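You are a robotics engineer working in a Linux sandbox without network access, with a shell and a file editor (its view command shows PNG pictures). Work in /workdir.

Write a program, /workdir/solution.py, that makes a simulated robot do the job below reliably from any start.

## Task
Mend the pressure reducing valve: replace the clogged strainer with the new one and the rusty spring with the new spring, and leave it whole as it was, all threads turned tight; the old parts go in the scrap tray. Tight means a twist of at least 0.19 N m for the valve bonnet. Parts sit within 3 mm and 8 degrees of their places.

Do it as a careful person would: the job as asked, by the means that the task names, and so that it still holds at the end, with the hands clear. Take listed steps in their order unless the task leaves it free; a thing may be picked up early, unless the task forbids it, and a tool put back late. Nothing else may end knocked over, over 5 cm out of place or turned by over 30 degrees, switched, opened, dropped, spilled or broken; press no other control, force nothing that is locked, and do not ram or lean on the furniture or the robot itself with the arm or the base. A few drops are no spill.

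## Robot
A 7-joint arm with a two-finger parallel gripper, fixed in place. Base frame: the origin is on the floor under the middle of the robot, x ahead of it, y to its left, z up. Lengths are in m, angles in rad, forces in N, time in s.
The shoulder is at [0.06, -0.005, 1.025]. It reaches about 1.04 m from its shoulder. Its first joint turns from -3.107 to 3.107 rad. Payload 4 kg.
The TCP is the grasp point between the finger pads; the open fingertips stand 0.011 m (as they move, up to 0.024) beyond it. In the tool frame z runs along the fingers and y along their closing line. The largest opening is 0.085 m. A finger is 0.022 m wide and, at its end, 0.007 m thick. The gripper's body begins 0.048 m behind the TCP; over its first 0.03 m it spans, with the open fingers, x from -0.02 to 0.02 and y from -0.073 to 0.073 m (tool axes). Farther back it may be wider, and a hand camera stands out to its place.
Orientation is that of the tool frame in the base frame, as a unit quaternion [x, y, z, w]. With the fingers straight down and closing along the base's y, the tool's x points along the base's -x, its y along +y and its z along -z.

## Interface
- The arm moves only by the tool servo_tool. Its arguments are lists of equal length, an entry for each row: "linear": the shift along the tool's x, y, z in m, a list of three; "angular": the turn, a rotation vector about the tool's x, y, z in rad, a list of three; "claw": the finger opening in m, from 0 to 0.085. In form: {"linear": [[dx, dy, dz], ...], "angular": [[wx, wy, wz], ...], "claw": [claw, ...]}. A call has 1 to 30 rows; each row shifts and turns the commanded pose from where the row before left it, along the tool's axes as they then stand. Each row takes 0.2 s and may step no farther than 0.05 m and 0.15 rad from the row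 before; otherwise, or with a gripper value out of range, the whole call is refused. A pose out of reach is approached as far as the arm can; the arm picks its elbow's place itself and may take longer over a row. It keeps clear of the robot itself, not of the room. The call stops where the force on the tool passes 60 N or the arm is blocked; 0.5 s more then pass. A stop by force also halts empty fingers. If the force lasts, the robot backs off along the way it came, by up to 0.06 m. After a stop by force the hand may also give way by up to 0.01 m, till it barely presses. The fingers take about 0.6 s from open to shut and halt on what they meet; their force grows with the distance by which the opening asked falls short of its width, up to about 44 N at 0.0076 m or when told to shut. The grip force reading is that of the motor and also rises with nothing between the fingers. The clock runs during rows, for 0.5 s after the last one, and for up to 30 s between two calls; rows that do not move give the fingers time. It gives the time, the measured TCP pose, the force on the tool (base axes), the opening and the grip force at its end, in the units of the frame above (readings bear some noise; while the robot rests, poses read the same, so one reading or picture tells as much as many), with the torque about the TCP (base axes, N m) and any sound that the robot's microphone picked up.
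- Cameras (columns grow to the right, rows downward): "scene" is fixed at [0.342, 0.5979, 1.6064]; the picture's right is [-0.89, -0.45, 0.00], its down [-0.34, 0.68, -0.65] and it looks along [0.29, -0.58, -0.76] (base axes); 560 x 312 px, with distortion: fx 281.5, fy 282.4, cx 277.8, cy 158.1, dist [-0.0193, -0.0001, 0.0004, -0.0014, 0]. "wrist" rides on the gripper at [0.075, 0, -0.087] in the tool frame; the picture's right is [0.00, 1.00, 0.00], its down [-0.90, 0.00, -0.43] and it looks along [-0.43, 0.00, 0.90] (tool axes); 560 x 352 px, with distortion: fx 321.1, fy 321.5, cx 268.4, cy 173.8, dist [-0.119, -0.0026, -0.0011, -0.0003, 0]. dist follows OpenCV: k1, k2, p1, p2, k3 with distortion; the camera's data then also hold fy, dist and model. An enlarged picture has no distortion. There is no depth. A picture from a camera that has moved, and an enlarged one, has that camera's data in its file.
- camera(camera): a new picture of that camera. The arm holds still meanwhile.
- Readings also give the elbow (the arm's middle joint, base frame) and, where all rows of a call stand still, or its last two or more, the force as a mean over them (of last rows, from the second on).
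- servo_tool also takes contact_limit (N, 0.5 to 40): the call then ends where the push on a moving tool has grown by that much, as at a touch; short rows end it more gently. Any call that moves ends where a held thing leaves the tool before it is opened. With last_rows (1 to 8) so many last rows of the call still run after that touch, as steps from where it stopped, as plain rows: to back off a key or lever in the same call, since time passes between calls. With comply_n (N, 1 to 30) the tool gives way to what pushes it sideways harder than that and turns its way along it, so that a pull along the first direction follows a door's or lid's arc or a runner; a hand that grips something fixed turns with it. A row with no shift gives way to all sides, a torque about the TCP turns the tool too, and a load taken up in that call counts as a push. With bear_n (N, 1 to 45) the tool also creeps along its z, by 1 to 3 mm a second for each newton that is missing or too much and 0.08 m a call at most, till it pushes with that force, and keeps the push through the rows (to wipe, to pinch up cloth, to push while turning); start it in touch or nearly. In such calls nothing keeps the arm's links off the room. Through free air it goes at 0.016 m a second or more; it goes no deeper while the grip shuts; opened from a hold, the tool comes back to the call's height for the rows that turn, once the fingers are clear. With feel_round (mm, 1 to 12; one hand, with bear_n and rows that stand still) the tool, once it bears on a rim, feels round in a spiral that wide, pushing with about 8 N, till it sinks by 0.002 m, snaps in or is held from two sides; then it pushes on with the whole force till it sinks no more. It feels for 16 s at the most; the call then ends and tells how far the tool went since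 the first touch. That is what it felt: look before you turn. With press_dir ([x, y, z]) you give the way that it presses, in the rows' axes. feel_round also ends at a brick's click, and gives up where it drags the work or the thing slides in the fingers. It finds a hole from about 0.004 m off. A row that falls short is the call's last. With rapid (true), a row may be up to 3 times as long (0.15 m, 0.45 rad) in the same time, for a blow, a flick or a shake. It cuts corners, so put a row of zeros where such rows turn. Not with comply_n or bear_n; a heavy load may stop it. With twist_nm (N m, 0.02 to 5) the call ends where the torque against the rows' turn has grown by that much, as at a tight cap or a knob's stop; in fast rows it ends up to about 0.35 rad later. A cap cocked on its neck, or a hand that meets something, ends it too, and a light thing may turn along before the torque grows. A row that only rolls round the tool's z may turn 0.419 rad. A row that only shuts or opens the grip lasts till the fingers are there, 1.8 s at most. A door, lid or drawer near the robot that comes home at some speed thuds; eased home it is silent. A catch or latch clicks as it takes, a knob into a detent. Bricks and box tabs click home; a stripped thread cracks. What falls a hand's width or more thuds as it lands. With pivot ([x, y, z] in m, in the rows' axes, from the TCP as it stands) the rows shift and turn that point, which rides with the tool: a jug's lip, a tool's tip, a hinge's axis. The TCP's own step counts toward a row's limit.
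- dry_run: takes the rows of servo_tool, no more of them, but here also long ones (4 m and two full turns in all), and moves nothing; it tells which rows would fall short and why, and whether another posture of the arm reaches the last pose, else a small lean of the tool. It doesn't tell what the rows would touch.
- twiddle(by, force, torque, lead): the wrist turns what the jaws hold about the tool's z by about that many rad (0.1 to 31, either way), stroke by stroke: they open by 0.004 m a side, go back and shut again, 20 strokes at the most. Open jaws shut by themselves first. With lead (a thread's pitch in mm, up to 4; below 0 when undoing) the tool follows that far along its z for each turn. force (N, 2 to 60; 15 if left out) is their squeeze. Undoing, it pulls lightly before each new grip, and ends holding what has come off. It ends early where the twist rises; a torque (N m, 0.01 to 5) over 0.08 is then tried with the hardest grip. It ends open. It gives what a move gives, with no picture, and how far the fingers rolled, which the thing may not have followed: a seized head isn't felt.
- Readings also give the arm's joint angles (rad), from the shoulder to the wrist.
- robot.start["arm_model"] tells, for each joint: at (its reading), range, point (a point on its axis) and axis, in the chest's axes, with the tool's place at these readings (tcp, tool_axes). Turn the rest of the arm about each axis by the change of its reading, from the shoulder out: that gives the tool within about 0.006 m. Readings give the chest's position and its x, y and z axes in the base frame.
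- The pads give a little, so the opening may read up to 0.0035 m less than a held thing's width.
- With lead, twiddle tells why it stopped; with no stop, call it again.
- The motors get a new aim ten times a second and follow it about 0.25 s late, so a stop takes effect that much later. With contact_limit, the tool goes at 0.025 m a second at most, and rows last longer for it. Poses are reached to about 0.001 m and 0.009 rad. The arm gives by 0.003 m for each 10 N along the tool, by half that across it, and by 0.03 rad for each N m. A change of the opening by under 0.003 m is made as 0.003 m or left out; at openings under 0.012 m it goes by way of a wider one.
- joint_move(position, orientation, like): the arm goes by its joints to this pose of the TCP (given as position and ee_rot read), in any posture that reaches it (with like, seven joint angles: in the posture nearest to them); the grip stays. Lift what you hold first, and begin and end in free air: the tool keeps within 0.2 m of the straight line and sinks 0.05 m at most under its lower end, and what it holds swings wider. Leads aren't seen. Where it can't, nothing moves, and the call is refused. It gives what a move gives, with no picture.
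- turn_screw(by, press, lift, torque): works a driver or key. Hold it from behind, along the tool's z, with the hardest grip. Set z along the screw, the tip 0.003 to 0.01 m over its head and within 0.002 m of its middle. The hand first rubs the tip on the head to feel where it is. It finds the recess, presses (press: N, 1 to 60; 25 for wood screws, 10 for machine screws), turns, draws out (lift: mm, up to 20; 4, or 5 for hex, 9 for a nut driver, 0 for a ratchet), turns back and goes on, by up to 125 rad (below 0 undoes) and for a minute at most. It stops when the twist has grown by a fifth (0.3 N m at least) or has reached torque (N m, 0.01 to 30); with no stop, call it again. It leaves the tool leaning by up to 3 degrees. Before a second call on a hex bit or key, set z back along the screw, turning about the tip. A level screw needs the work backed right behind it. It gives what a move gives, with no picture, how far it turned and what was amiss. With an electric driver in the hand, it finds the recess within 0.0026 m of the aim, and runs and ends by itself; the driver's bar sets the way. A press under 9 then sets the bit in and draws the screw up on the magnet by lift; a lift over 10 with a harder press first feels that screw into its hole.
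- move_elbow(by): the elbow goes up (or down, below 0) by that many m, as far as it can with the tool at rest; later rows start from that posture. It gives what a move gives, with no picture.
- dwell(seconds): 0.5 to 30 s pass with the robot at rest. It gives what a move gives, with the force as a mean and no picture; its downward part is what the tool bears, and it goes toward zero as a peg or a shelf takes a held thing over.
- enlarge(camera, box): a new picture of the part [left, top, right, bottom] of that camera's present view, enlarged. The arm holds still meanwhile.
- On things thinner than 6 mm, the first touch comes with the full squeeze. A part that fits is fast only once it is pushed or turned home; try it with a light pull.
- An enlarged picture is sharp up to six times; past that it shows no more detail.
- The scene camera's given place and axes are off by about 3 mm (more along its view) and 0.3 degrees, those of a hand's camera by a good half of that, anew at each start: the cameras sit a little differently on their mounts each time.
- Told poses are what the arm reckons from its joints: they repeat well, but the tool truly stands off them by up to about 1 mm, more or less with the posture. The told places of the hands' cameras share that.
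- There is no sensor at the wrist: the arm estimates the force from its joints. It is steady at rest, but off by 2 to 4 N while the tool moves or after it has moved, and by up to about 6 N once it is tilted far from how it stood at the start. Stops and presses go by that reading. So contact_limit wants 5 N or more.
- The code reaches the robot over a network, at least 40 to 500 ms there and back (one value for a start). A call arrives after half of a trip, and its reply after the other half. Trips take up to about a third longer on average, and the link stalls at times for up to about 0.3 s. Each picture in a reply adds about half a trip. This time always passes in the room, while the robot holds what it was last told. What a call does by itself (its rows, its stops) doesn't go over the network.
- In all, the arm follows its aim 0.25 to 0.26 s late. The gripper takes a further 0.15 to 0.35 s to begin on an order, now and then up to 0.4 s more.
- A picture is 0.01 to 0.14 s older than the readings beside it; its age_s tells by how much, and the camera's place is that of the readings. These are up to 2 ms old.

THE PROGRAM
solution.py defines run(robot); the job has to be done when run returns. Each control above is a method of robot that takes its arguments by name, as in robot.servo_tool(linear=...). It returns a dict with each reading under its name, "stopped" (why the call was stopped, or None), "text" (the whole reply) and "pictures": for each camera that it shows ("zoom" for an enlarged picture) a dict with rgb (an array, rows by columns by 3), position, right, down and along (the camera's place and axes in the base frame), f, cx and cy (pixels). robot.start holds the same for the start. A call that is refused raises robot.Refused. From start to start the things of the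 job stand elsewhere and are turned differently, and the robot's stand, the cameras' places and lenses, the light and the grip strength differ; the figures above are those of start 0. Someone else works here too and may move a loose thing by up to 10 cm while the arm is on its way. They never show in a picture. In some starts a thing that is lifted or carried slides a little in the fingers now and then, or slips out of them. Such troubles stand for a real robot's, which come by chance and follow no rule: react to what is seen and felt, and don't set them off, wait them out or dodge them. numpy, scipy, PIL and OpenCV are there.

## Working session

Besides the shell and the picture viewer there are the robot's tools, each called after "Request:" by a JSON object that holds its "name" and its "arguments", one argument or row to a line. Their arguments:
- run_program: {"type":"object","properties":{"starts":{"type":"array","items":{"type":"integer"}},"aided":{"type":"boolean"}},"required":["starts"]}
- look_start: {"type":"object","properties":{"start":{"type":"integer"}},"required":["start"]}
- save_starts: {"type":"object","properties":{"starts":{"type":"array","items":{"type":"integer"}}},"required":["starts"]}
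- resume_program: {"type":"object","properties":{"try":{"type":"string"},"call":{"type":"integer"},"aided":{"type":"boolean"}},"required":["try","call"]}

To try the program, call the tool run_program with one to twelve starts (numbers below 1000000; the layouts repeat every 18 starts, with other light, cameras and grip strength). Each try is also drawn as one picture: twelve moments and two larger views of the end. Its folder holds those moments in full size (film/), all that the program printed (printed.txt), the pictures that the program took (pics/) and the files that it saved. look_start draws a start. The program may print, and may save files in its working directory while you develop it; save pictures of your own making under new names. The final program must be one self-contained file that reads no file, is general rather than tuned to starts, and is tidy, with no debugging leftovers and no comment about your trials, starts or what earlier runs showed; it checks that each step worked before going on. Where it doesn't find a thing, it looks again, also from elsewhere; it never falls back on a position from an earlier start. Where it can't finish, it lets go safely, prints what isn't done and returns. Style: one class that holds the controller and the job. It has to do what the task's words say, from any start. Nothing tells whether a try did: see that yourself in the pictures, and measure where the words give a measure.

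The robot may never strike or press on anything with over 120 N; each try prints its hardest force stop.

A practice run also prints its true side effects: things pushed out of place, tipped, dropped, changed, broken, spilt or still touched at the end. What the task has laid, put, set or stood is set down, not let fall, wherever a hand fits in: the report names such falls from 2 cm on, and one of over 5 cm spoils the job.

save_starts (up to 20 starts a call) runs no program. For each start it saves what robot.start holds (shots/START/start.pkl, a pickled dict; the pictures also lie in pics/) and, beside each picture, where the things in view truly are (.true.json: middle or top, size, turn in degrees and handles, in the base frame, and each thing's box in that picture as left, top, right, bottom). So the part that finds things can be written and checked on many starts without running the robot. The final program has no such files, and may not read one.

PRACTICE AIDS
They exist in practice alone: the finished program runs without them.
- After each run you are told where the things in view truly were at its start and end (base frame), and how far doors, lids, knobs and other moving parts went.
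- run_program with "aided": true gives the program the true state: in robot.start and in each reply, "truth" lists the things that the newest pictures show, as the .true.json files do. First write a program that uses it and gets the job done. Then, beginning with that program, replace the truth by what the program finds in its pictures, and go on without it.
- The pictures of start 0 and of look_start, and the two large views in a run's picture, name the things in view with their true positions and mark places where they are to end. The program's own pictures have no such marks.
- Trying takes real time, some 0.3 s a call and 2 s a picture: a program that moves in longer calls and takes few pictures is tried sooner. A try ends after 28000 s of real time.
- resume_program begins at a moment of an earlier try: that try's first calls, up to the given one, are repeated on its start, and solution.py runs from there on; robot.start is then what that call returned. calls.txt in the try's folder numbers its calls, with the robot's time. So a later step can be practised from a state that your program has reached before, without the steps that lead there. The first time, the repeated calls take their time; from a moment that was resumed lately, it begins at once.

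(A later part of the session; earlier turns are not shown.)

```bash
cd /workdir; ls; ls runs | tail -5; sed -n 1,420p dev/main.py
```

```text
dev
pics
runs
shots
solution.py
start0
019_start13
019_start15
019_start17
019_start9
020_start2
"""Mends the pressure reducing valve: new strainer, new spring, bonnet tight, old parts in the tray.

Every part is a solid of revolution. Its pose is found by fitting its outline to the edges in the
hand camera's pictures. A height map of the bench tells where the hand may grip, travel and set down.
"""
from collections import Counter, namedtuple
from functools import cache
from itertools import product
from types import SimpleNamespace

import cv2
import numpy as np
from scipy.spatial.transform import Rotation

MM = 0.001
DEG = np.pi / 180
UP = np.array([0.0, 0.0, 1.0])

# Heights of the workplace's surfaces, and footprints of the things on it.
BENCH, STAND, BOARD, TRAY_FLOOR, TRAY_RIM = 0.740, 0.748, 0.757, 0.744, 0.770
STAND_SIZE, BOARD_SIZE, TRAY_SIZE = (0.14, 0.22), (0.17, 0.24), (0.15, 0.19)

# Colours as (log red/green, log blue/green, log brightness) less the bench's: means and spreads.
TINTS = {
    "bench": [((0.0, 0.0, -0.2), (0.035, 0.04, 0.6))],
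    "yellow": [((0.26, -0.15, 0.25), (0.06, 0.07, 0.3)), ((0.1, -0.1, 0.45), (0.06, 0.07, 0.15)),
               ((0.28, -0.4, -0.4), (0.09, 0.13, 0.6))],
    "grey": [((0.12, 0.15, -0.5), (0.05, 0.06, 1.2)), ((0.16, 0.05, 0.1), (0.05, 0.06, 0.6))],
    "green": [((-0.25, -0.15, 0.0), (0.08, 0.08, 0.6)), ((-0.6, -0.38, -0.7), (0.2, 0.14, 0.9))],
    "red": [((0.85, 0.13, 0.0), (0.25, 0.08, 0.5))],
    "rust": [((0.68, -0.3, -0.8), (0.15, 0.12, 0.7)), ((0.6, -0.08, -2.2), (0.12, 0.1, 0.4))],
}

Pose = namedtuple("Pose", "foot axis")
Part = namedtuple("Part", "name corners height radius tints width hold seat rests pitch")


def make_part(name, outline, tints=(), width=0, hold=0, seat=0.0, rests=(0,), pitch=0):
    """A solid of revolution.

    outline: (radius, height) corners in mm, anticlockwise; width, hold: how wide it is where the
    fingers take it and how far up that is, in mm; seat: the height of its foot in the valve;
    rests: the tilts in degrees at which it lies still on a flat surface.
    """
    radii, heights = zip(*outline)
    return Part(name, tuple(outline), (max(heights) + min(heights)) * MM, max(radii) * MM, tints, width * MM,
                hold * MM, seat, tuple(rest * DEG for rest in rests), pitch * MM)


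SIEVE = [(15.6, 0), (18.8, 0), (18.8, 4), (18.8, 30), (18.8, 34), (15.6, 34)]
COIL = [(9, 2.5), (12.4, 2.5), (12.4, 37.5), (9, 37.5)]
OLD_STRAINER = make_part("clogged strainer", SIEVE, ("rust",), 38, 27, 0.792, (0, 90))
NEW_STRAINER = make_part("new strainer", SIEVE, ("grey",), 38, 27, 0.792, (0, 90))
OLD_SPRING = make_part("rusty spring", COIL, ("rust",), 26, 25, 0.835, (0, 90), 5.5)
NEW_SPRING = make_part("new spring", COIL, ("shiny",), 26, 25, 0.835, (0, 90), 5.5)
CARTRIDGE = make_part(
    "valve cartridge",
    [(0, 0), (12.5, 0), (14.7, 3), (14.7, 11.5), (12.3, 12.3), (12.3, 22.5), (14.7, 23), (14.7, 31),
     (20.4, 31), (20.4, 38), (20.4, 40), (7.9, 40), (7.9, 51.5), (6.2, 54), (0, 54)],
    ("grey", "yellow"), 41, 36, 0.795, (0, 78, 135, 180))
PLATE = make_part(
    "spring plate",
    [(0, 0), (6.2, 0), (7.9, 2.3), (7.9, 9), (14.5, 9), (14.5, 17.8), (5, 18), (5, 23), (0, 23)],
    ("green",), 29, 14, 0.866, (0, 47, 90, 150, 180))
BONNET = make_part(
    "valve bonnet",
    [(25, 0), (29, 0), (29, 13), (26, 14), (26, 41), (21, 51), (21, 95), (18, 98), (13.3, 98),
     (13.3, 107), (12, 109), (0, 109), (0, 92), (17, 92), (17, 48), (25, 38)],
    ("grey", "green"), 43, 64, 0.798, (0, 96, 112, 180))
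BODY = make_part("valve body", [(0, 0), (27, 0), (27, 17), (25.8, 20), (21.2, 20), (19.7, 18.5),
                                (19.7, 2), (0, 2)], ("yellow",), seat=0.790)


def outline_of(part):
    return np.array(part.corners) * MM


@cache
def section_of(part):
    """The part's cut as a picture, four pixels to the millimetre and a little thinner than it is."""
    section = np.zeros((480, 140), np.uint8)
    cv2.fillPoly(section, [np.round(np.array(part.corners) * 4 + (4, 8)).astype(np.int32)], 1)
    section = cv2.erode(section, np.ones((5, 5), np.uint8))
    section[:, 4:7] = section[:, 7:8]
    return section.astype(np.float32)


def unit(v):
    return v / np.linalg.norm(v, axis=-1, keepdims=True)


def heading(angle):
    return np.array([np.cos(angle), np.sin(angle), 0.0])


def wrap(angle):
    return (angle + np.pi) % (2 * np.pi) - np.pi


def tilt_of(pose):
    return np.arccos(np.clip(pose.axis[2], -1, 1))


def along(pose, height):
    return pose.foot + pose.axis * height


def middle(part, pose):
    return along(pose, part.height / 2)


def frame(axis):
    """Columns: two directions across the axis, and the axis."""
    side = unit(np.cross(axis, (0.4, 0.6, 0.7)))
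    return np.column_stack([side, np.cross(axis, side), axis])


def revolve(r, h, angle):
    return np.stack(np.broadcast_arrays(r * np.cos(angle), r * np.sin(angle), h), -1).reshape(-1, 3)


def circle(r, spacing):
    return np.linspace(0, 2 * np.pi, max(8, int(2 * np.pi * r / spacing)), endpoint=False)


def stretches(part, spacing):
    """For each stretch of the outline: its direction, and (radius, height) points along it."""
    for a, b in zip(outline_of(part), np.roll(outline_of(part), -1, 0)):
        if max(a[0], b[0]) > 0:
            count = max(1, round(np.linalg.norm(b - a) / spacing))
            yield unit(b - a), a + (b - a) * (np.arange(count)[:, None] + 0.5) / count


def skin(part, pose, spacing):
    """Points all over a part's surface."""
    rings = [*outline_of(part), *(rh for _, run in stretches(part, spacing) for rh in run)]
    points = np.vstack([revolve(r, h, circle(r, spacing)) for r, h in rings])
    return pose.foot + points @ frame(pose.axis).T


def in_sight(part, points, eye):
    """Which points the part itself leaves visible; points and eye are in the part's axes."""
    steps = np.linspace(0.2, 1, 28) ** 2 * np.hypot(part.height, 2 * part.radius) - 1.5 * MM
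    rays = points[:, None] + unit(eye - points)[:, None] * steps[:, None]
    cells = np.stack([np.hypot(rays[..., 0], rays[..., 1]), rays[..., 2]], -1) * 4 / MM + (4, 8)
    return lookup(section_of(part), cells).max(1) < 0.5


def outline_curves(part, eye, spacing):
    """The rims of a solid, and its silhouettes for an eye given in its own axes."""
    away, bearing = np.hypot(eye[0], eye[1]) + 1e-9, np.arctan2(eye[1], eye[0])
    for r, h in filter(first, outline_of(part)):
        angle = circle(r, spacing)
        yield revolve(r, h, angle), revolve(1, 0, angle + np.pi / 2)
    for (dr, dh), run in stretches(part, spacing / 2):
        if dh > 0.5:
            cosine = (run[:, 0] + dr / dh * (eye[2] - run[:, 1])) / away
            r, h = run[np.abs(cosine) < 1].T
            for sign in (-1, 1):
                angle = bearing + sign * np.arccos(cosine[np.abs(cosine) < 1])
                yield revolve(r, h, angle), revolve(dr, dh, angle)


def coil_curves(part, spacing):
    """The two edges of a spring's wire."""
    turns = np.arange(0.1, part.height / part.pitch - 0.1, spacing / (2 * np.pi * part.radius))
    for angle in (2 * np.pi * turns, 2 * np.pi * turns + np.pi):
        yield (revolve(part.radius, turns * part.pitch, angle),
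               revolve(1, part.pitch / (2 * np.pi * part.radius), angle + np.pi / 2))


def contour(part, pose, view, spacing, coils=False):
    """Points and tangents of the edges that show from the eye; from the side, a spring shows as coils."""
    axes = frame(pose.axis)
    eye = (view.eye - pose.foot) @ axes
    coils = coils and part.pitch and np.hypot(eye[0], eye[1]) > 1.4 * abs(eye[2] - part.height / 2)
    curves = coil_curves(part, spacing) if coils else outline_curves(part, eye, spacing)
    points, tangents = map(np.vstack, zip(*curves))
    seen = in_sight(part, points, eye) & (np.abs(np.sum(tangents * unit(eye - points), 1)) < 0.9)
    seen &= points[:, 2] >= view.sunk
    if coils:
        seen &= np.sum(points[:, :2] * (eye - points)[:, :2], 1) > 0
    return pose.foot + points[seen] @ axes.T, tangents[seen] @ axes.T


def face(part, pose, view):
    """Points spread over the surface that shows from the eye."""
    axes = frame(pose.axis)
    spacing = part.radius / 3
    eye = (view.eye - pose.foot) @ axes
    points = []
    for (dr, dh), run in stretches(part, spacing):
        for r, h in run:
            angle = circle(r, spacing)
            ring = revolve(r, h, angle)
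            points.append(ring[np.sum(unit(eye - ring) * revolve(dh, -dr, angle), 1) > 0.45])
    points = np.vstack(points)
    return pose.foot + points[in_sight(part, points, eye) & (points[:, 2] >= view.sunk)] @ axes.T


def resting(part, xy, ground, tilt, bearing):
    """The pose of a part that rests on level ground with its middle over xy."""
    axis = heading(bearing) * np.sin(tilt) + UP * np.cos(tilt)
    low = np.min(outline_of(part) @ (-np.sin(tilt), np.cos(tilt)))
    foot = np.array([*xy[:2], 0.0]) - axis * part.height / 2
    foot[2] = ground - (low if tilt else 0)
    return Pose(foot, axis)


def lookup(image, uv):
    """Reads an image at pixel positions; 0 outside it."""
    flat = np.asarray(uv, np.float32).reshape(-1, uv.shape[-2], 2)
    return cv2.remap(image, flat, None, cv2.INTER_LINEAR).reshape(uv.shape[:-1] + image.shape[2:])


def project(view, points):
    local = (points - view.eye) @ view.axes.T
    return local[..., :2] / np.maximum(local[..., 2:], 0.01) * view.focal + view.centre


def normals_in(view, points, tangents):
    step = unit(project(view, points + tangents * 1e-4) - project(view, points) + 1e-12)
    return np.stack([-step[:, 1], step[:, 0]], -1)


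def chroma(rgb):
    logs = np.log(cv2.GaussianBlur(rgb.astype(np.float32), (0, 0), 1.2) + 6)
    return np.stack([logs[..., 0] - logs[..., 1], logs[..., 2] - logs[..., 1], logs.mean(2)], -1)


def bench_tone(rgb):
    """The bench's colour: that of the widest greenish area in a picture."""
    tones = chroma(rgb).reshape(-1, 3)
    tones = tones[tones[:, 2] > 4]
    greenish = tones[:, 0] + tones[:, 1] / 2
    return np.median(tones[greenish < np.percentile(greenish, 10) + 0.05], 0)


def disc(radius):
    return cv2.getStructuringElement(cv2.MORPH_ELLIPSE, (2 * round(radius) + 1,) * 2)


def make_view(picture, tone, distance):
    """A picture's camera, its edges (as a structure tensor) and the share of each tint.

    clear marks the pixels that nothing known hides; sunk is how much of a part's foot is hidden.
    """
    rgb, scale = picture["rgb"], picture["f"] / distance
    logs = np.log(cv2.GaussianBlur(rgb.astype(np.float32), (0, 0), 1.0) + 25)
    light = logs.mean(2)
    layers = light[..., None] + 5 * cv2.GaussianBlur(logs - light[..., None], (0, 0), 1.0)
    gx, gy = cv2.Sobel(layers, -1, 1, 0, scale=1 / 8), cv2.Sobel(layers, -1, 0, 1, scale=1 / 8)
    tensor = np.stack([(gx * gx).mean(2), (gx * gy).mean(2), (gy * gy).mean(2)], -1)
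    tones = chroma(rgb) - tone
    odds = {name: sum((1 + np.sum(((tones - mean) / spread) ** 2, 2) / 6) ** -5 for mean, spread in modes)
            for name, modes in TINTS.items()}
    odds["bench"] *= rgb[..., 0] < 235
    total = sum(odds.values())
    tints = {name: (value / total).astype(np.float32) for name, value in odds.items()}
    ridges = cv2.morphologyEx(light, cv2.MORPH_TOPHAT, disc(7 * MM * scale)) ** 2
    tints["shiny"] = cv2.morphologyEx(tints["grey"] * ridges / (ridges + 0.15 ** 2), cv2.MORPH_CLOSE,
                                      disc(3 * MM * scale))
    return SimpleNamespace(
        eye=np.array(picture["position"], float),
        axes=np.array([picture["right"], picture["down"], picture["along"]], float),
        focal=np.array([picture["f"], picture.get("fy", picture["f"])]),
        centre=np.array([picture["cx"], picture["cy"]]), scale=scale, tensor=tensor, spread={}, sunk=0.0,
        tints={name: cv2.GaussianBlur(share, (0, 0), MM * scale) for name, share in tints.items()},
        clear=np.ones(rgb.shape[:2], np.float32))


def blot_out(view, points):
    """Marks as hidden what some convex thing covers in a view."""
    if np.all((points - view.eye) @ view.axes[2] < 0.02):
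        return
    hull = cv2.convexHull(np.clip(project(view, points), -9000, 9000).round().astype(np.int32))
    cv2.fillConvexPoly(view.clear, hull, 0)
    cv2.polylines(view.clear, [hull], True, 0, max(3, round(3 * MM * view.scale)))


def edginess(tensor, normal):
    """From 0 to 1, how clearly an edge with that normal shows; and how steep it is."""
    total = tensor[..., 0] + tensor[..., 2]
    across = (tensor[..., 0] * normal[..., 0] ** 2 + tensor[..., 2] * normal[..., 1] ** 2
              + 2 * tensor[..., 1] * normal[..., 0] * normal[..., 1])
    return np.maximum(5 * across - 4 * total, 0) / (total + 0.025 ** 2), np.sqrt(total)


def spread_edges(view, pixels):
    """Edginess for twelve directions, each spread over some pixels."""
    if pixels not in view.spread:
        smooth = cv2.GaussianBlur(view.tensor, (0, 0), 0.5 + pixels / 4)
        layers = [edginess(smooth, heading(k * np.pi / 12))[0].astype(np.float32) for k in range(12)]
        view.spread[pixels] = [cv2.dilate(layer, disc(pixels)) for layer in layers]
    return view.spread[pixels]


def rate(views, part, pose, shifts, leeway):
    """For each shift of the pose: how well the edges agree, and how well the colours do."""
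    edges, colours, shown = (np.zeros(len(shifts)) for _ in range(3))
    for view in views:
        points, tangents = contour(part, pose, view, part.radius / 4, coils=True)
        normals = normals_in(view, points, tangents)
        bins = np.round(np.arctan2(normals[:, 1], normals[:, 0]) * 12 / np.pi).astype(int) % 12
        uv = project(view, points + shifts[:, None])
        clear = lookup(view.clear, uv)
        layers = spread_edges(view, round(leeway * view.scale))
        for k in np.unique(bins):
            match = lookup(layers[k], uv[:, bins == k]) - 0.4 * lookup(layers[(k + 6) % 12], uv[:, bins == k])
            edges += np.sum(match * clear[:, bins == k], 1) / len(points)
        uv = project(view, face(part, pose, view) + shifts[:, None])
        colours += sum(lookup(view.tints[tint], uv) for tint in part.tints).mean(1) * clear.mean(1)
        shown += clear.mean(1)
    shown = np.maximum(shown, 0.7)
    return edges / shown, colours / shown


def merit(edges, colours):
    return edges * (0.1 + 0.9 * colours ** 0.7)


def refine(views, part, pose, slack, axes=np.eye(3), reaches=(2, 1.4, 1, 0.7, 0.5, 0.4, 0.4)):
    """Draws the part's contour onto the nearest edges.

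    slack: how far the pose may shift along the axes (mm) and turn about them (degrees).
    """
    both = np.kron(np.eye(2), axes)
    prior = both @ np.diag((np.array(slack) * np.repeat([MM, DEG], 3)) ** -2.0) @ both.T
    moved = np.zeros(6)
    for reach in np.array(reaches) * MM:
        centre = middle(part, pose)
        normal, pull = prior.copy(), -prior @ moved
        for view in views:
            points, tangents = contour(part, pose, view, part.radius / 8)
            normals, uv = normals_in(view, points, tangents), project(view, points)
            scale = view.focal[0] / ((points - view.eye) @ view.axes[2])
            offsets = np.linspace(-2.5, 2.5, 21) * np.maximum(reach, 1 / scale[:, None])
            probes = uv[:, None] + normals[:, None] * (offsets * scale[:, None])[..., None]
            clarity, steepness = edginess(lookup(view.tensor, probes), normals[:, None])
            clarity *= np.exp(-np.linspace(-2.5, 2.5, 21) ** 2 / 2) * lookup(view.clear, probes)
            votes = clarity * steepness ** 2 + 1e-12
            misses = np.sum(votes * offsets, 1) / votes.sum(1)
            weights = clarity.max(1) * 30 / len(points) / (0.4 * MM + reach / 2) ** 2
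            outward = normals @ view.axes[:2]
            outward -= np.sum(normals * (uv - view.centre) / view.focal, 1)[:, None] * view.axes[2]
            rows = np.hstack([outward, np.cross(points - centre, outward)])
            normal += rows.T @ (rows * weights[:, None])
            pull += rows.T @ (misses * weights)
        step = np.linalg.solve(normal, pull)
        moved += step
        axis = Rotation.from_rotvec(step[3:]).apply(pose.axis)
        pose = Pose(centre + step[:3] - axis * part.height / 2, axis)
    return pose


def grid(span, step, heights=(0,)):
    ticks = np.arange(-round(span / step), round(span / step) + 1) * step
    return np.stack(np.meshgrid(ticks, ticks, heights), -1).reshape(-1, 3)


def likely_shifts(views, part, point, shifts):
    """Those shifts of a point that bring it onto the part's colours in all views."""
    shares = [lookup(cv2.blur(sum(view.tints[tint] for tint in part.tints), (round(2 * part.radius * view.scale),) * 2),
                     project(view, point + shifts)[None])[0] for view in views]
    return shifts[np.argsort(-np.min(shares, 0))[:1500]]


def search(views, part, guesses, shifts, leeway, keep, merits=False):
    """The best few poses among all guesses under all shifts."""
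    found = []
    for guess in guesses:
        scores = merit(*rate(views, part, guess, shifts, leeway))
        found.append((scores.max(), guess._replace(foot=guess.foot + shifts[scores.argmax()])))
    found = sorted(found, key=first, reverse=True)[:keep]
    return found if merits else [pose for _, pose in found]


def verdict(views, part, pose):
    return merit(*rate(views, part, pose, np.zeros((1, 3)), 0.6 * MM))[0]


def best_fit(views, part, starts, slack, axes=np.eye(3)):
    """Refines each of some rough poses; the best outcome, with its merit."""
    poses = [refine(views, part, start, slack, axes) for start in starts]
    return max(((verdict(views, part, pose), pose) for pose in poses), key=first)


def block(x, y, z, spacing=1e3):
    """Points through a box given by its bounds in mm; just its corners unless a spacing is given."""
    ticks = [np.linspace(low, high, int(np.ceil(abs(high - low) / spacing)) + 1) for low, high in (x, y, z)]
    return np.stack(np.meshgrid(*ticks), -1).reshape(-1, 3) * MM


def tip_length(gap):
    """How far the fingertips stand beyond the TCP at an opening."""
    return np.sqrt(0.0571 ** 2 - (gap / 2 - 0.005) ** 2) - 0.0326


def finger_blocks(gap):
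    """The fingers and their links as boxes: x, y and z bounds in mm in the tool frame."""
    half, tip = gap / 2 / MM, tip_length(gap) / MM
    boxes = [((-11, 11), (half, half + 7), (-20, tip)), ((-11, 11), (half, half + 14), (-20, tip - 6.5)),
             ((-19, 19), (half + 4, half + 26), (-48, tip - 36)), ((-19, 19), (5, 70), (-80, -46))]
    return boxes + [(x, (-y[1], -y[0]), z) for x, y, z in boxes]


# The rest of the hand in the tool frame: palm, cable box, camera, wrist module and wrist.
HAND_BLOCKS = [((-37, 37), (-42, 42), (-145, -75)), ((-58, -35), (-20, 20), (-120, -83)),
               ((60, 98), (-15, 15), (-115, -80)), ((30, 77), (-47, 47), (-165, -138)),
               ((-48, 48), (-48, 48), (-330, -145))]

# The valve's stand about the valve's axis, from the bench up: x toward its front, y along its pipes.
STAND_BLOCKS = [((-70, 70), (-110, 110), (0, 8)), ((-20, 20), (-100, 100), (0, 59)),
                ((-27, 27), (70, 90), (0, 62)), ((-27, 27), (-90, -70), (0, 62)),
                ((-30, 30), (-30, 30), (0, 56)), ((30, 56), (-20, 20), (0, 60))]

SHOULDER = np.array([0.06, -0.005, 1.025])
HAND_LENGTH, ARM_SPAN = 0.31, (0.27, 0.715)
WRIST_TURN = 2.7
CAMERA_LEAN = 25.5 * DEG
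```

```bash
cd /workdir; sed -n 420,900p dev/main.py
```

```text
CAMERA_LEAN = 25.5 * DEG
OPEN = 0.085
THREAD_PITCH, THREAD_TURNS = 2 * MM, 4.0
WHOLE = [NEW_STRAINER, CARTRIDGE, NEW_SPRING, PLATE, BONNET]
SCRAP = [OLD_SPRING, OLD_STRAINER]

# Merits from which a part counts as plainly seen, and as seen at all.
PLAIN, FAINT = 0.55, 0.38

# The map of the bench: its corner, its cells' size and their number along x and y.
MAP_CORNER, CELL, MAP_SHAPE = np.array([0.2, -0.85]), 2 * MM, (440, 800)
MAP_XY = MAP_CORNER + np.stack(np.indices(MAP_SHAPE), -1) * CELL
MAP_LEVELS = {"bench": (BENCH,), "yellow": (BENCH, BOARD), "red": (BENCH, TRAY_RIM), "grey": (STAND,),
              "green": (BOARD,), "rust": (BOARD,), "shiny": (BOARD,)}

# The hand with its closing line level: the camera stands out toward the heading; the fingers
# point straight down at lean 0, and more and more toward the heading as the lean grows.
Stance = namedtuple("Stance", "position heading lean")
Slab = namedtuple("Slab", "centre angle size")


def tool_axes(stance):
    return Rotation.from_euler("ZYX", [stance.heading, -stance.lean, np.pi]).as_matrix()


def bearing_of(point):
    return np.arctan2(point[1] - SHOULDER[1], point[0] - SHOULDER[0])


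def turn_of(stance):
    """How far the wrist is turned from the middle of its range."""
    return wrap(stance.heading - bearing_of(stance.position))


def raised(stance, by):
    return stance._replace(position=stance.position + UP * by)


def within_reach(stance):
    span = np.linalg.norm(stance.position - tool_axes(stance)[:, 2] * HAND_LENGTH - SHOULDER)
    return ARM_SPAN[0] < span < ARM_SPAN[1] and abs(turn_of(stance)) <= WRIST_TURN


def between(start, end, step, turn_step):
    """The stances on the straight way from one to another, without the wrist passing its stop."""
    begin, last = (bearing_of(stance.position) + turn_of(stance) for stance in (start, end))
    shift, turn, lean = end.position - start.position, last - begin, end.lean - start.lean
    count = int(max(np.linalg.norm(shift) / step, np.hypot(turn, lean) / turn_step)) + 1
    return [Stance(start.position + shift * t, begin + turn * t, start.lean + lean * t)
            for t in np.arange(1, count + 1) / count]


def shell(boxes, spacing):
    """Points over the faces of some boxes."""
    clouds = [block(*box, spacing) for box in boxes]
    return np.vstack([c[np.any((c == c.min(0)) | (c == c.max(0)), 1)] for c in clouds])


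HAND_SHELL = shell(HAND_BLOCKS, 8)


def cells_of(points):
    cells = np.round((points[..., :2] - MAP_CORNER) / CELL).astype(int)
    return tuple(np.moveaxis(np.clip(cells, 0, np.array(MAP_SHAPE) - 1), -1, 0))


def headroom(relief, stance, points):
    """The least height above the relief of some points that ride with the hand."""
    world = stance.position + points @ tool_axes(stance).T
    return np.min(world[:, 2] - relief[cells_of(world)])


def grown(mask, by):
    return cv2.dilate(mask.astype(np.uint8), disc(by / CELL)) > 0


def slab_axes(slab):
    return Rotation.from_rotvec(UP * slab.angle).as_matrix()


def inset(slab, xy):
    """How far inside a rectangle some places lie."""
    return np.min(np.array(slab.size) / 2 - np.abs((xy - slab.centre) @ slab_axes(slab)[:2, :2]), -1)


def fit_slab(evidence, size):
    """The rectangle of that size that the evidence fills best, or None."""
    def contrast(centres, angle, band):
        total = 0
        for sign in (-1, 1):
            x, y = np.array(size) / 2 / MM + sign * band
            rim = block((-x, x), (-y, y), (0, 0), 10)
            rim = rim[np.any((rim == rim.max(0))[:, :2] | (rim == rim.min(0))[:, :2], 1)]
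            xy = centres[:, None] + (rim @ slab_axes(Slab(None, angle, size)).T)[:, :2]
            total = total - sign * lookup(evidence, (xy - MAP_CORNER)[..., ::-1] / CELL).mean(1)
        return total.max(), angle, centres[total.argmax()]

    width = round(min(size) / CELL)
    centres = MAP_XY[::5, ::5][cv2.blur(evidence, (width, width))[::5, ::5] > 0.4]
    if not len(centres):
        return None
    _, angle, centre = max((contrast(centres, a * DEG, 12) for a in range(0, 180, 10)), key=first)
    for span, turn, band in ((12 * MM, 2 * DEG, 5), (3 * MM, 0.5 * DEG, 2)):
        centres = centre + grid(span, span / 4)[:, :2]
        _, angle, centre = max((contrast(centres, angle + k * turn, band) for k in range(-4, 5)), key=first)
    return Slab(centre, angle, size) if contrast(centre[None], angle, 10)[0] > 0.35 else None


def first(entry):
    return entry[0]


def is_symmetric(part):
    return part.rests[-1] <= np.pi / 2


def flipped(part, pose):
    return Pose(along(pose, part.height), -pose.axis)


def guesses_at(part, xy, ground, tilts):
    """Poses of a part on the ground, for some tilts and all headings."""
    poses = []
    for tilt in tilts:
        count = max(1, round(np.sin(tilt) * max(24, part.height / (2.5 * MM))))
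        level = is_symmetric(part) and np.isclose(tilt, np.pi / 2)
        poses += [resting(part, xy, ground, tilt, 2 * np.pi * k / count) for k in range(count // (1 + level))]
    return poses


def pitch_in_hand(pose):
    """The lean at which the hand holds a part upright; pose is in the tool frame."""
    return np.arctan2(pose.axis[0], -pose.axis[2])


def next_rest(part, pitch, any_way_up):
    """The tilt at which to set down a part that is held at some pitch, and the lean that gives it."""
    choices = [(rest, wrap(pitch - sign * rest)) for rest in part.rests for sign in (1, -1)]
    choices = [(rest, lean) for rest, lean in choices if -21 * DEG < lean < 68 * DEG]
    if any_way_up:
        choices.sort(key=lambda choice: abs(choice[1]))
    lean = np.clip(pitch, -20 * DEG, 65 * DEG)
    return choices[0] if choices else (abs(pitch - lean), lean)


class ValveMender:
    """Drives the arm through the repair. A step that goes wrong raises RuntimeError; the job then
    takes stock of where everything is and goes on from there."""

    def __init__(self, robot):
        self.robot = robot
        self.read(robot.start)
        self.claw = OPEN
        self.lens = robot.start["pictures"]["wrist"]
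        self.mounts = []
        self.sync(self.lens)
        self.lens_offset = np.zeros(3)
        self.tone = None
        self.maps = {name: np.zeros(MAP_SHAPE, np.float32) for name in MAP_LEVELS}
        self.overview = []
        self.board = self.tray = self.stand = self.valve = None
        self.stack = [OLD_STRAINER, CARTRIDGE, OLD_SPRING, PLATE, BONNET]
        self.loose = {NEW_STRAINER: None, NEW_SPRING: None}
        self.held = self.in_hand = self.hand_reference = None
        self.tight = False
        self.abandoned = []

    # Moving

    def read(self, reply):
        self.reply = reply
        self.position = np.array(reply["position"], float)
        self.axes = Rotation.from_quat(reply["ee_rot"]).as_matrix()
        self.fresh = True

    def sync(self, picture):
        """Takes the hand's pose from a picture's camera data, which are steadier than the readings."""
        camera = np.column_stack([picture[key] for key in ("right", "down", "along", "position")])
        if self.fresh:
            self.mounts.append(self.axes.T @ (camera - np.outer(self.position, (0, 0, 0, 1))))
        self.fresh = False
        self.mount = np.mean(self.mounts, 0)
        self.axes = Rotation.from_matrix(camera[:, :3] @ self.mount[:, :3].T).as_matrix()
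        self.position = camera[:, 3] - self.axes @ self.mount[:, 3]

    def stance(self):
        side = self.axes[:, 1]
        return Stance(self.position, np.arctan2(side[0], -side[1]), np.arctan2(self.axes[2, 0], -self.axes[2, 2]))

    def rows(self, stances):
        position, axes = self.position, self.axes
        linear, angular = [], []
        for stance in stances:
            linear.append(((stance.position - position) @ axes).tolist())
            angular.append(Rotation.from_matrix(axes.T @ tool_axes(stance)).as_rotvec().tolist())
            position, axes = stance.position, tool_axes(stance)
        return {"linear": linear, "angular": angular, "claw": [float(self.claw)] * len(stances)}

    def servo(self, **rows):
        """One call of the arm; tells whether it ran to its end, and raises if the held part is gone."""
        self.read(self.robot.servo_tool(**rows))
        part = self.held
        if part and self.reply["finger_gap"] < part.width * 0.6:
            self.held, self.loose[part] = None, None
            raise RuntimeError(f"the {part.name} slipped out of the fingers")
        return not self.reply["stopped"]

    def move(self, target, step=0.04, **guard):
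        """Goes straight to a stance; tells whether nothing stopped the hand."""
        stances = between(self.stance(), target, step, 0.13)
        return all(self.servo(**self.rows(stances[k:k + 30]), **guard) for k in range(0, len(stances), 30))

    def roll(self, angle, lead=0.0, step=0.4, **guard):
        """Turns clockwise about the tool's axis, following a thread; gives the angle it turned."""
        before, count = turn_of(self.stance()), int(abs(angle) / step) + 1
        self.servo(linear=[[0, 0, lead * angle / count / (2 * np.pi)]] * count,
                   angular=[[0, 0, angle / count]] * count, claw=[self.claw] * count, **guard)
        return before - turn_of(self.stance())

    def grip(self, opening):
        self.claw = float(min(opening, OPEN))
        self.servo(linear=[[0, 0, 0]], angular=[[0, 0, 0]], claw=[self.claw])

    def arrived(self, target):
        turn = Rotation.from_matrix(self.axes.T @ tool_axes(target)).magnitude()
        return np.linalg.norm(self.position - target.position) < 6 * MM and turn < 3 * DEG

    def riders(self):
        """Points on the hand and on what it holds, in the tool frame."""
        if self.held:
            return np.vstack([HAND_SHELL, shell(finger_blocks(self.held.width), 4),
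                              skin(self.held, self.in_hand, 4 * MM)])
        return np.vstack([HAND_SHELL, *(shell(finger_blocks(gap), 8) for gap in (self.claw, self.reply["finger_gap"]))])

    def route(self, target):
        """Stances that lead to a target over the top of everything on the bench."""
        start = self.stance()
        stops = [start, target]
        if max(start.lean, target.lean) > 35 * DEG or abs(turn_of(target) - turn_of(start)) > 0.7:
            stops[1:1] = [stance._replace(lean=0.0) for stance in stops if abs(stance.lean) > 5 * DEG]
        relief = cv2.dilate(np.maximum(self.relief(), BENCH), disc(12 * MM / CELL))
        riders = self.riders()
        way = [start] + [s for a, b in zip(stops, stops[1:]) for s in between(a, b, 0.015, 0.15)]
        safe = [stance.position[2] - headroom(relief, stance, riders) + 14 * MM for stance in way]
        level = max(*safe, min(start.position[2], target.position[2]))
        stops = [raised(stance, max(0, level - stance.position[2])) for stance in stops]
        return stops + [raised(target, max(0, safe[-1] - target.position[2]))]

    def travel(self, target):
        """Goes to a stance, or to as near above it as is safe."""
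        for _ in range(2):
            for stop in self.route(target):
                if not any(self.arrived(stop) or self.move(stop) and self.arrived(stop) for _ in range(2)):
                    break
            else:
                return
            self.unwind()
        raise RuntimeError("the arm cannot get to where it should")

    def can_travel(self, target):
        stops = [self.stance(), *self.route(target), target]
        stances = [s for a, b in zip(stops, stops[1:]) for s in between(a, b, 0.3, 0.6)]
        return "every row is in reach" in self.robot.dry_run(**self.rows(stances))["text"]

    def unwind(self):
        """Lifts the hand clear and brings the arm into its plain posture."""
        self.move(raised(self.stance(), max(0, 1.05 - self.position[2])))
        home = Stance(np.array([0.45, 0.0, 1.15]), 0.0, 0.0)
        try:
            self.read(self.robot.joint_move(
                position=home.position.tolist(), like=[0, 0.3, 0, 1.3, 0, 1.5, 0],
                orientation=Rotation.from_matrix(tool_axes(home)).as_quat().tolist()))
        except self.robot.Refused:
            self.move(home)

    # Seeing

    def look(self, point=None, span=0.05, seeking=None):
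        """A view from the hand: all of it, or enlarged to a span round a point.

        What is known to stand in the way, other than the part sought, is masked.
        """
        rows, columns = self.lens["rgb"].shape[:2]
        size, eye = np.array([columns, rows]), self.position + self.axes @ self.mount[:, 3]
        box, distance = [0, 0, columns, rows], eye[2] - BENCH
        if point is not None:
            x, y, distance = (point - eye) @ self.axes @ self.mount[:, :3]
            half = np.minimum(self.lens["f"] * span / distance / rows, 0.5) * size
            centre = np.array([x, y]) / distance * self.lens["f"] + (self.lens["cx"], self.lens["cy"])
            centre = np.clip(centre, half, size - half)
            box = [int(edge) for edge in (*(centre - half), *(centre + half))]
        picture = self.robot.enlarge(camera="wrist", box=box)["pictures"]["zoom"]
        self.sync(picture)
        if self.tone is None:
            self.tone = bench_tone(picture["rgb"])
        view = make_view(picture, self.tone, distance)
        view.eye += self.lens_offset @ view.axes
        if seeking is None or seeking is not self.held:
            for box in finger_blocks(self.reply["finger_gap"]):
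                blot_out(view, self.position + block(*box) @ self.axes.T)
            if self.held:
                blot_out(view, skin(self.held, self.held_pose(), 5 * MM))
            for part, pose in self.loose.items():
                if pose and part is not seeking:
                    blot_out(view, skin(part, pose, 5 * MM))
        return view

    def held_pose(self):
        return Pose(self.position + self.axes @ self.in_hand.foot, self.axes @ self.in_hand.axis)

    def seat_of(self, part):
        return Pose(np.array([*self.valve, part.seat]), UP)

    def chart(self, views):
        """Enters views into the map, each place from the view that sees it most steeply."""
        steepest = np.full(MAP_SHAPE, 0.6)
        for view in views:
            clear = view.clear.copy()
            for points in self.valve_shapes(1e3)[1:]:
                blot_out(view, points)
            view.clear, clear = clear, view.clear
            uv = {z: project(view, np.dstack([MAP_XY, np.full(MAP_SHAPE, z)])) for z in (BENCH, STAND, BOARD, TRAY_RIM)}
            height = view.eye[2] - BENCH
            steepness = height / np.hypot(height, np.linalg.norm(MAP_XY - view.eye[:2], axis=2))
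            seen = (steepness > steepest) & (lookup(clear, uv[BENCH]) + lookup(clear, uv[TRAY_RIM]) > 1.99)
            steepest[seen] = steepness[seen]
            for name, levels in MAP_LEVELS.items():
                self.maps[name][seen] = np.min([lookup(view.tints[name], uv[z]) for z in levels], 0)[seen]
        self.board = fit_slab(self.maps["yellow"], BOARD_SIZE) or self.board
        self.tray = fit_slab(self.maps["red"], TRAY_SIZE) or self.tray

    def survey(self, shift=0.0):
        """Maps the whole bench from above, and finds the board, the tray and the valve's stand."""
        self.claw = OPEN
        self.overview = []
        x = 0.5 if self.stand is None else self.stand.centre[0] - 0.09
        for y in np.linspace(-0.45, 0.39, 4)[::1 if self.position[1] < 0 else -1]:
            self.travel(Stance(np.array([x - abs(shift), y + shift, 1.14]), 0.0, CAMERA_LEAN))
            self.overview.append(self.look())
        self.chart(self.overview)
        stand = fit_slab(self.maps["grey"], STAND_SIZE)
        if stand:
            facing = stand.angle + np.pi * (np.cos(stand.angle - bearing_of(stand.centre)) > 0)
            self.stand = stand._replace(angle=facing)
            if self.valve is None or np.linalg.norm(self.valve - stand.centre) > 8 * MM:
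                self.valve = stand.centre

    def valve_shapes(self, spacing):
        """Points on the stand's plate, on its fittings and on each part in the valve."""
        if self.valve is None:
            return []
        origin = np.array([*self.valve, BENCH])
        return ([origin + block(*box, spacing) @ slab_axes(self.stand).T for box in STAND_BLOCKS]
                + [skin(part, self.seat_of(part), min(spacing, 5) * MM) for part in (BODY, *self.stack)])

    def terrain(self):
        """The height of the level surface at each place (0 off the bench), and where bulky things stand."""
        ground = np.full(MAP_SHAPE, BENCH, np.float32)
        known = self.maps["bench"] > 0.5
        for slab, top in ((self.board, BOARD), (self.tray, TRAY_FLOOR), (self.stand, STAND)):
            if slab:
                ground[inset(slab, MAP_XY) > 0] = top
        known = cv2.morphologyEx(known.astype(np.uint8), cv2.MORPH_OPEN, disc(2)) | (ground > BENCH + MM)
        if not known.any():
            return ground, np.zeros(MAP_SHAPE, bool)
        extent = cv2.fillConvexPoly(np.zeros_like(known), cv2.convexHull(cv2.findNonZero(known)), 1)
        void = np.cumsum(extent, 0) == 0
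        ground[void] = 0
        square = np.ones((round(0.09 / CELL),) * 2, np.uint8)
        return ground, cv2.morphologyEx((~void & (known == 0)).astype(np.uint8), cv2.MORPH_OPEN, square) > 0

    def relief(self, without=None):
        """The height of whatever stands at each place. Bulky things are taken to rise steeply
        from their near edge, but for cloth."""
        relief, bulky = self.terrain()
        count = np.cumsum(bulky, 0)
        depth = (count - np.maximum.accumulate(np.where(bulky, 0, count), 0)) * CELL
        tallest = np.where(grown(cv2.blur(self.maps["red"], (15, 15)) > 0.6, 0.04), 0.04, 0.28)
        relief[bulky] = BENCH + np.minimum(0.02 + 2.2 * depth, tallest)[bulky]
        if self.tray:
            relief[np.abs(inset(self.tray, MAP_XY) - 2 * MM) < 3 * MM] = TRAY_RIM
        shapes = self.valve_shapes(3) + [skin(part, pose, 2 * MM) for part, pose in self.loose.items()
                                         if pose and part is not without]
        for points in shapes:
            np.maximum.at(relief, cells_of(points), points[:, 2])
        return cv2.dilate(relief, np.ones((3, 3), np.uint8))

    def watch(self, part, pose, span=15 * MM, sunk=0.0):
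        """Looks for a part close to an expected pose; gives its merit and pose, and the view."""
        view = self.look(middle(part, pose), max(part.radius, part.height / 3) + 0.03, part)
        view.sunk = sunk
        turns = (0, -10 * DEG, 10 * DEG) if np.sin(tilt_of(pose)) > 0.2 else (0,)
        axes = [Rotation.from_rotvec(UP * turn).apply(pose.axis) for turn in turns]
        guesses = [Pose(middle(part, pose) - axis * part.height / 2, axis) for axis in axes]
        starts = search([view], part, guesses, grid(span, 2 * MM), 1.2 * MM, 2)
        return (*best_fit([view], part, starts, (9, 9, 0.1, 0.1, 0.1, 20)), view)

    def hover(self, part, pose):
        """Goes over a part so that the hand's camera has it in view, leaning out if it is far."""
        top = skin(part, pose, 5 * MM)[:, 2].max()
        point = np.array([*middle(part, pose)[:2], top + 0.045])
        stances = [Stance(point, bearing_of(point), lean * DEG) for lean in (0, 15, 30)]
        self.travel(next(filter(within_reach, stances), stances[-1]))

    def see_seated(self, part, span=8 * MM):
        """Where a part sits in the valve, from where the hand is; None if it does not show there."""
        tops = [0.0] + [other.seat + other.height for other in (BODY, *self.stack)]
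        hidden = {PLATE: 0.0, BONNET: 0.0, BODY: 0.0, NEW_SPRING: 0.0, OLD_SPRING: 0.0}.get(
            part, tops[len(self.stack)] - part.seat)
        merit_, pose, view = self.watch(part, self.seat_of(part), span, hidden)
        return (pose, view) if merit_ > FAINT else (None, view)

    def calibrate(self):
        """Sees the bonnet from all round; that gives the valve's axis and the camera's true place."""
        point = np.array([*self.valve, BONNET.seat + BONNET.height + 0.045])
        bearing = bearing_of(point)
        rows, values = [], []
        for back, turn in ((0.07, 0.0), (0.0, 2.0), (0.0, 0.0), (0.0, -2.0)):
            self.travel(Stance(point - heading(bearing) * back, bearing + turn, 0.0))
            pose, view = self.see_seated(BONNET, 15 * MM)
            if pose is None:
                raise RuntimeError("the bonnet does not show on the valve")
            ray = along(pose, 0.9 * BONNET.height) - view.eye
            rows.append(np.hstack([np.eye(2), (np.outer(ray[:2] / ray[2], UP) - np.eye(2, 3)) @ view.axes.T]))
            values.append(pose.foot[:2])
        rows, values = np.vstack([*rows, 0.1 * np.eye(5)[2:]]), np.hstack([*values, np.zeros(3)])
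        solution = np.linalg.lstsq(rows, values, rcond=None)[0]
        if np.abs(rows @ solution - values).max() > MM:
            raise RuntimeError("the views of the bonnet disagree")
        self.valve, self.lens_offset = solution[:2], self.lens_offset + solution[2:]

    def candidates(self, part):
        """Places where the survey shows something like the part, the likeliest first."""
        ground, bulky = self.terrain()
        evidence = sum(self.maps[tint] * (tint != "yellow" or ground < BOARD - MM) for tint in part.tints)
        evidence = cv2.GaussianBlur(evidence * (ground > 0), (0, 0), part.radius / 2 / CELL)
        evidence[~grown(~bulky | (self.maps["red"] > 0.5), 0.01) | (ground == 0)] = 0
        for other, pose in self.loose.items():
            if pose:
                evidence[np.linalg.norm(MAP_XY - middle(other, pose)[:2], axis=2) < other.radius + 8 * MM] = 0
        found = []
        while evidence.max() > 0.15 and len(found) < 40:
            cell = np.unravel_index(evidence.argmax(), MAP_SHAPE)
            xy = MAP_XY[cell]
            evidence[np.linalg.norm(MAP_XY - xy, axis=2) < 0.02 + part.height / 4] = 0
            views = sorted(self.overview, key=lambda view: np.linalg.norm(view.eye[:2] - xy))[:2]
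            guesses = guesses_at(part, xy, ground[cell], part.rests)
            shifts = grid(0.012 + part.height / 4, 3 * MM)
            found += search(views, part, guesses, shifts, 2 * MM, 1, merits=True)
        places = []
        for _, pose in sorted(found, key=first, reverse=True):
            if all(np.linalg.norm(middle(part, pose) - place) > 0.025 for place in places):
                places.append(middle(part, pose))
        return places

    def inspect(self, part, place):
        """Works out from two close views how a part lies near a place; gives its merit and pose."""
        ground, relief = self.terrain()[0], self.relief()
        level = max(float(ground[cells_of(place)]), BENCH)
        highest = relief[np.linalg.norm(MAP_XY - place[:2], axis=2) < 0.03].max()
        views, bearing = [], bearing_of(place)
        eye = np.array([*place[:2], max(highest, level + 0.04) + 0.2])
        for turn, lean, ahead in ((0.0, CAMERA_LEAN, -0.05), (np.pi / 2, 0.0, 0.09)):
            stance = Stance(eye + heading(bearing + turn) * ahead, bearing + turn, lean)
            stance = stance._replace(position=stance.position - tool_axes(stance) @ self.mount[:, 3])
            for _ in range(10):
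                if not within_reach(stance):
                    stance = stance._replace(position=stance.position - heading(bearing) * 0.02)
            self.travel(stance)
            point = np.array([*place[:2], (level + max(highest, level)) / 2 + part.radius])
            views.append(self.look(point, 0.05 + part.height / 3, part))
        best = (0.0, None)
        askew = np.arange(0, 91 if is_symmetric(part) else 181, 15) * DEG
        for tilts, rises in ((part.rests, [0]), (askew, np.arange(0, highest - level + 8 * MM, 5 * MM))):
            shifts = likely_shifts(views, part, np.array([*place[:2], level + part.radius]),
                                   grid(0.015 + part.height / 5, 2.5 * MM, rises))
            starts = search(views, part, guesses_at(part, place, level, tilts), shifts, 1.6 * MM, 5)
            best = max(best, best_fit(views, part, starts, (9, 9, 3, 8, 8, 20)), key=first)
            if best[0] > PLAIN:
                break
        return best[0], self.settled(part, best[1], ground)
```

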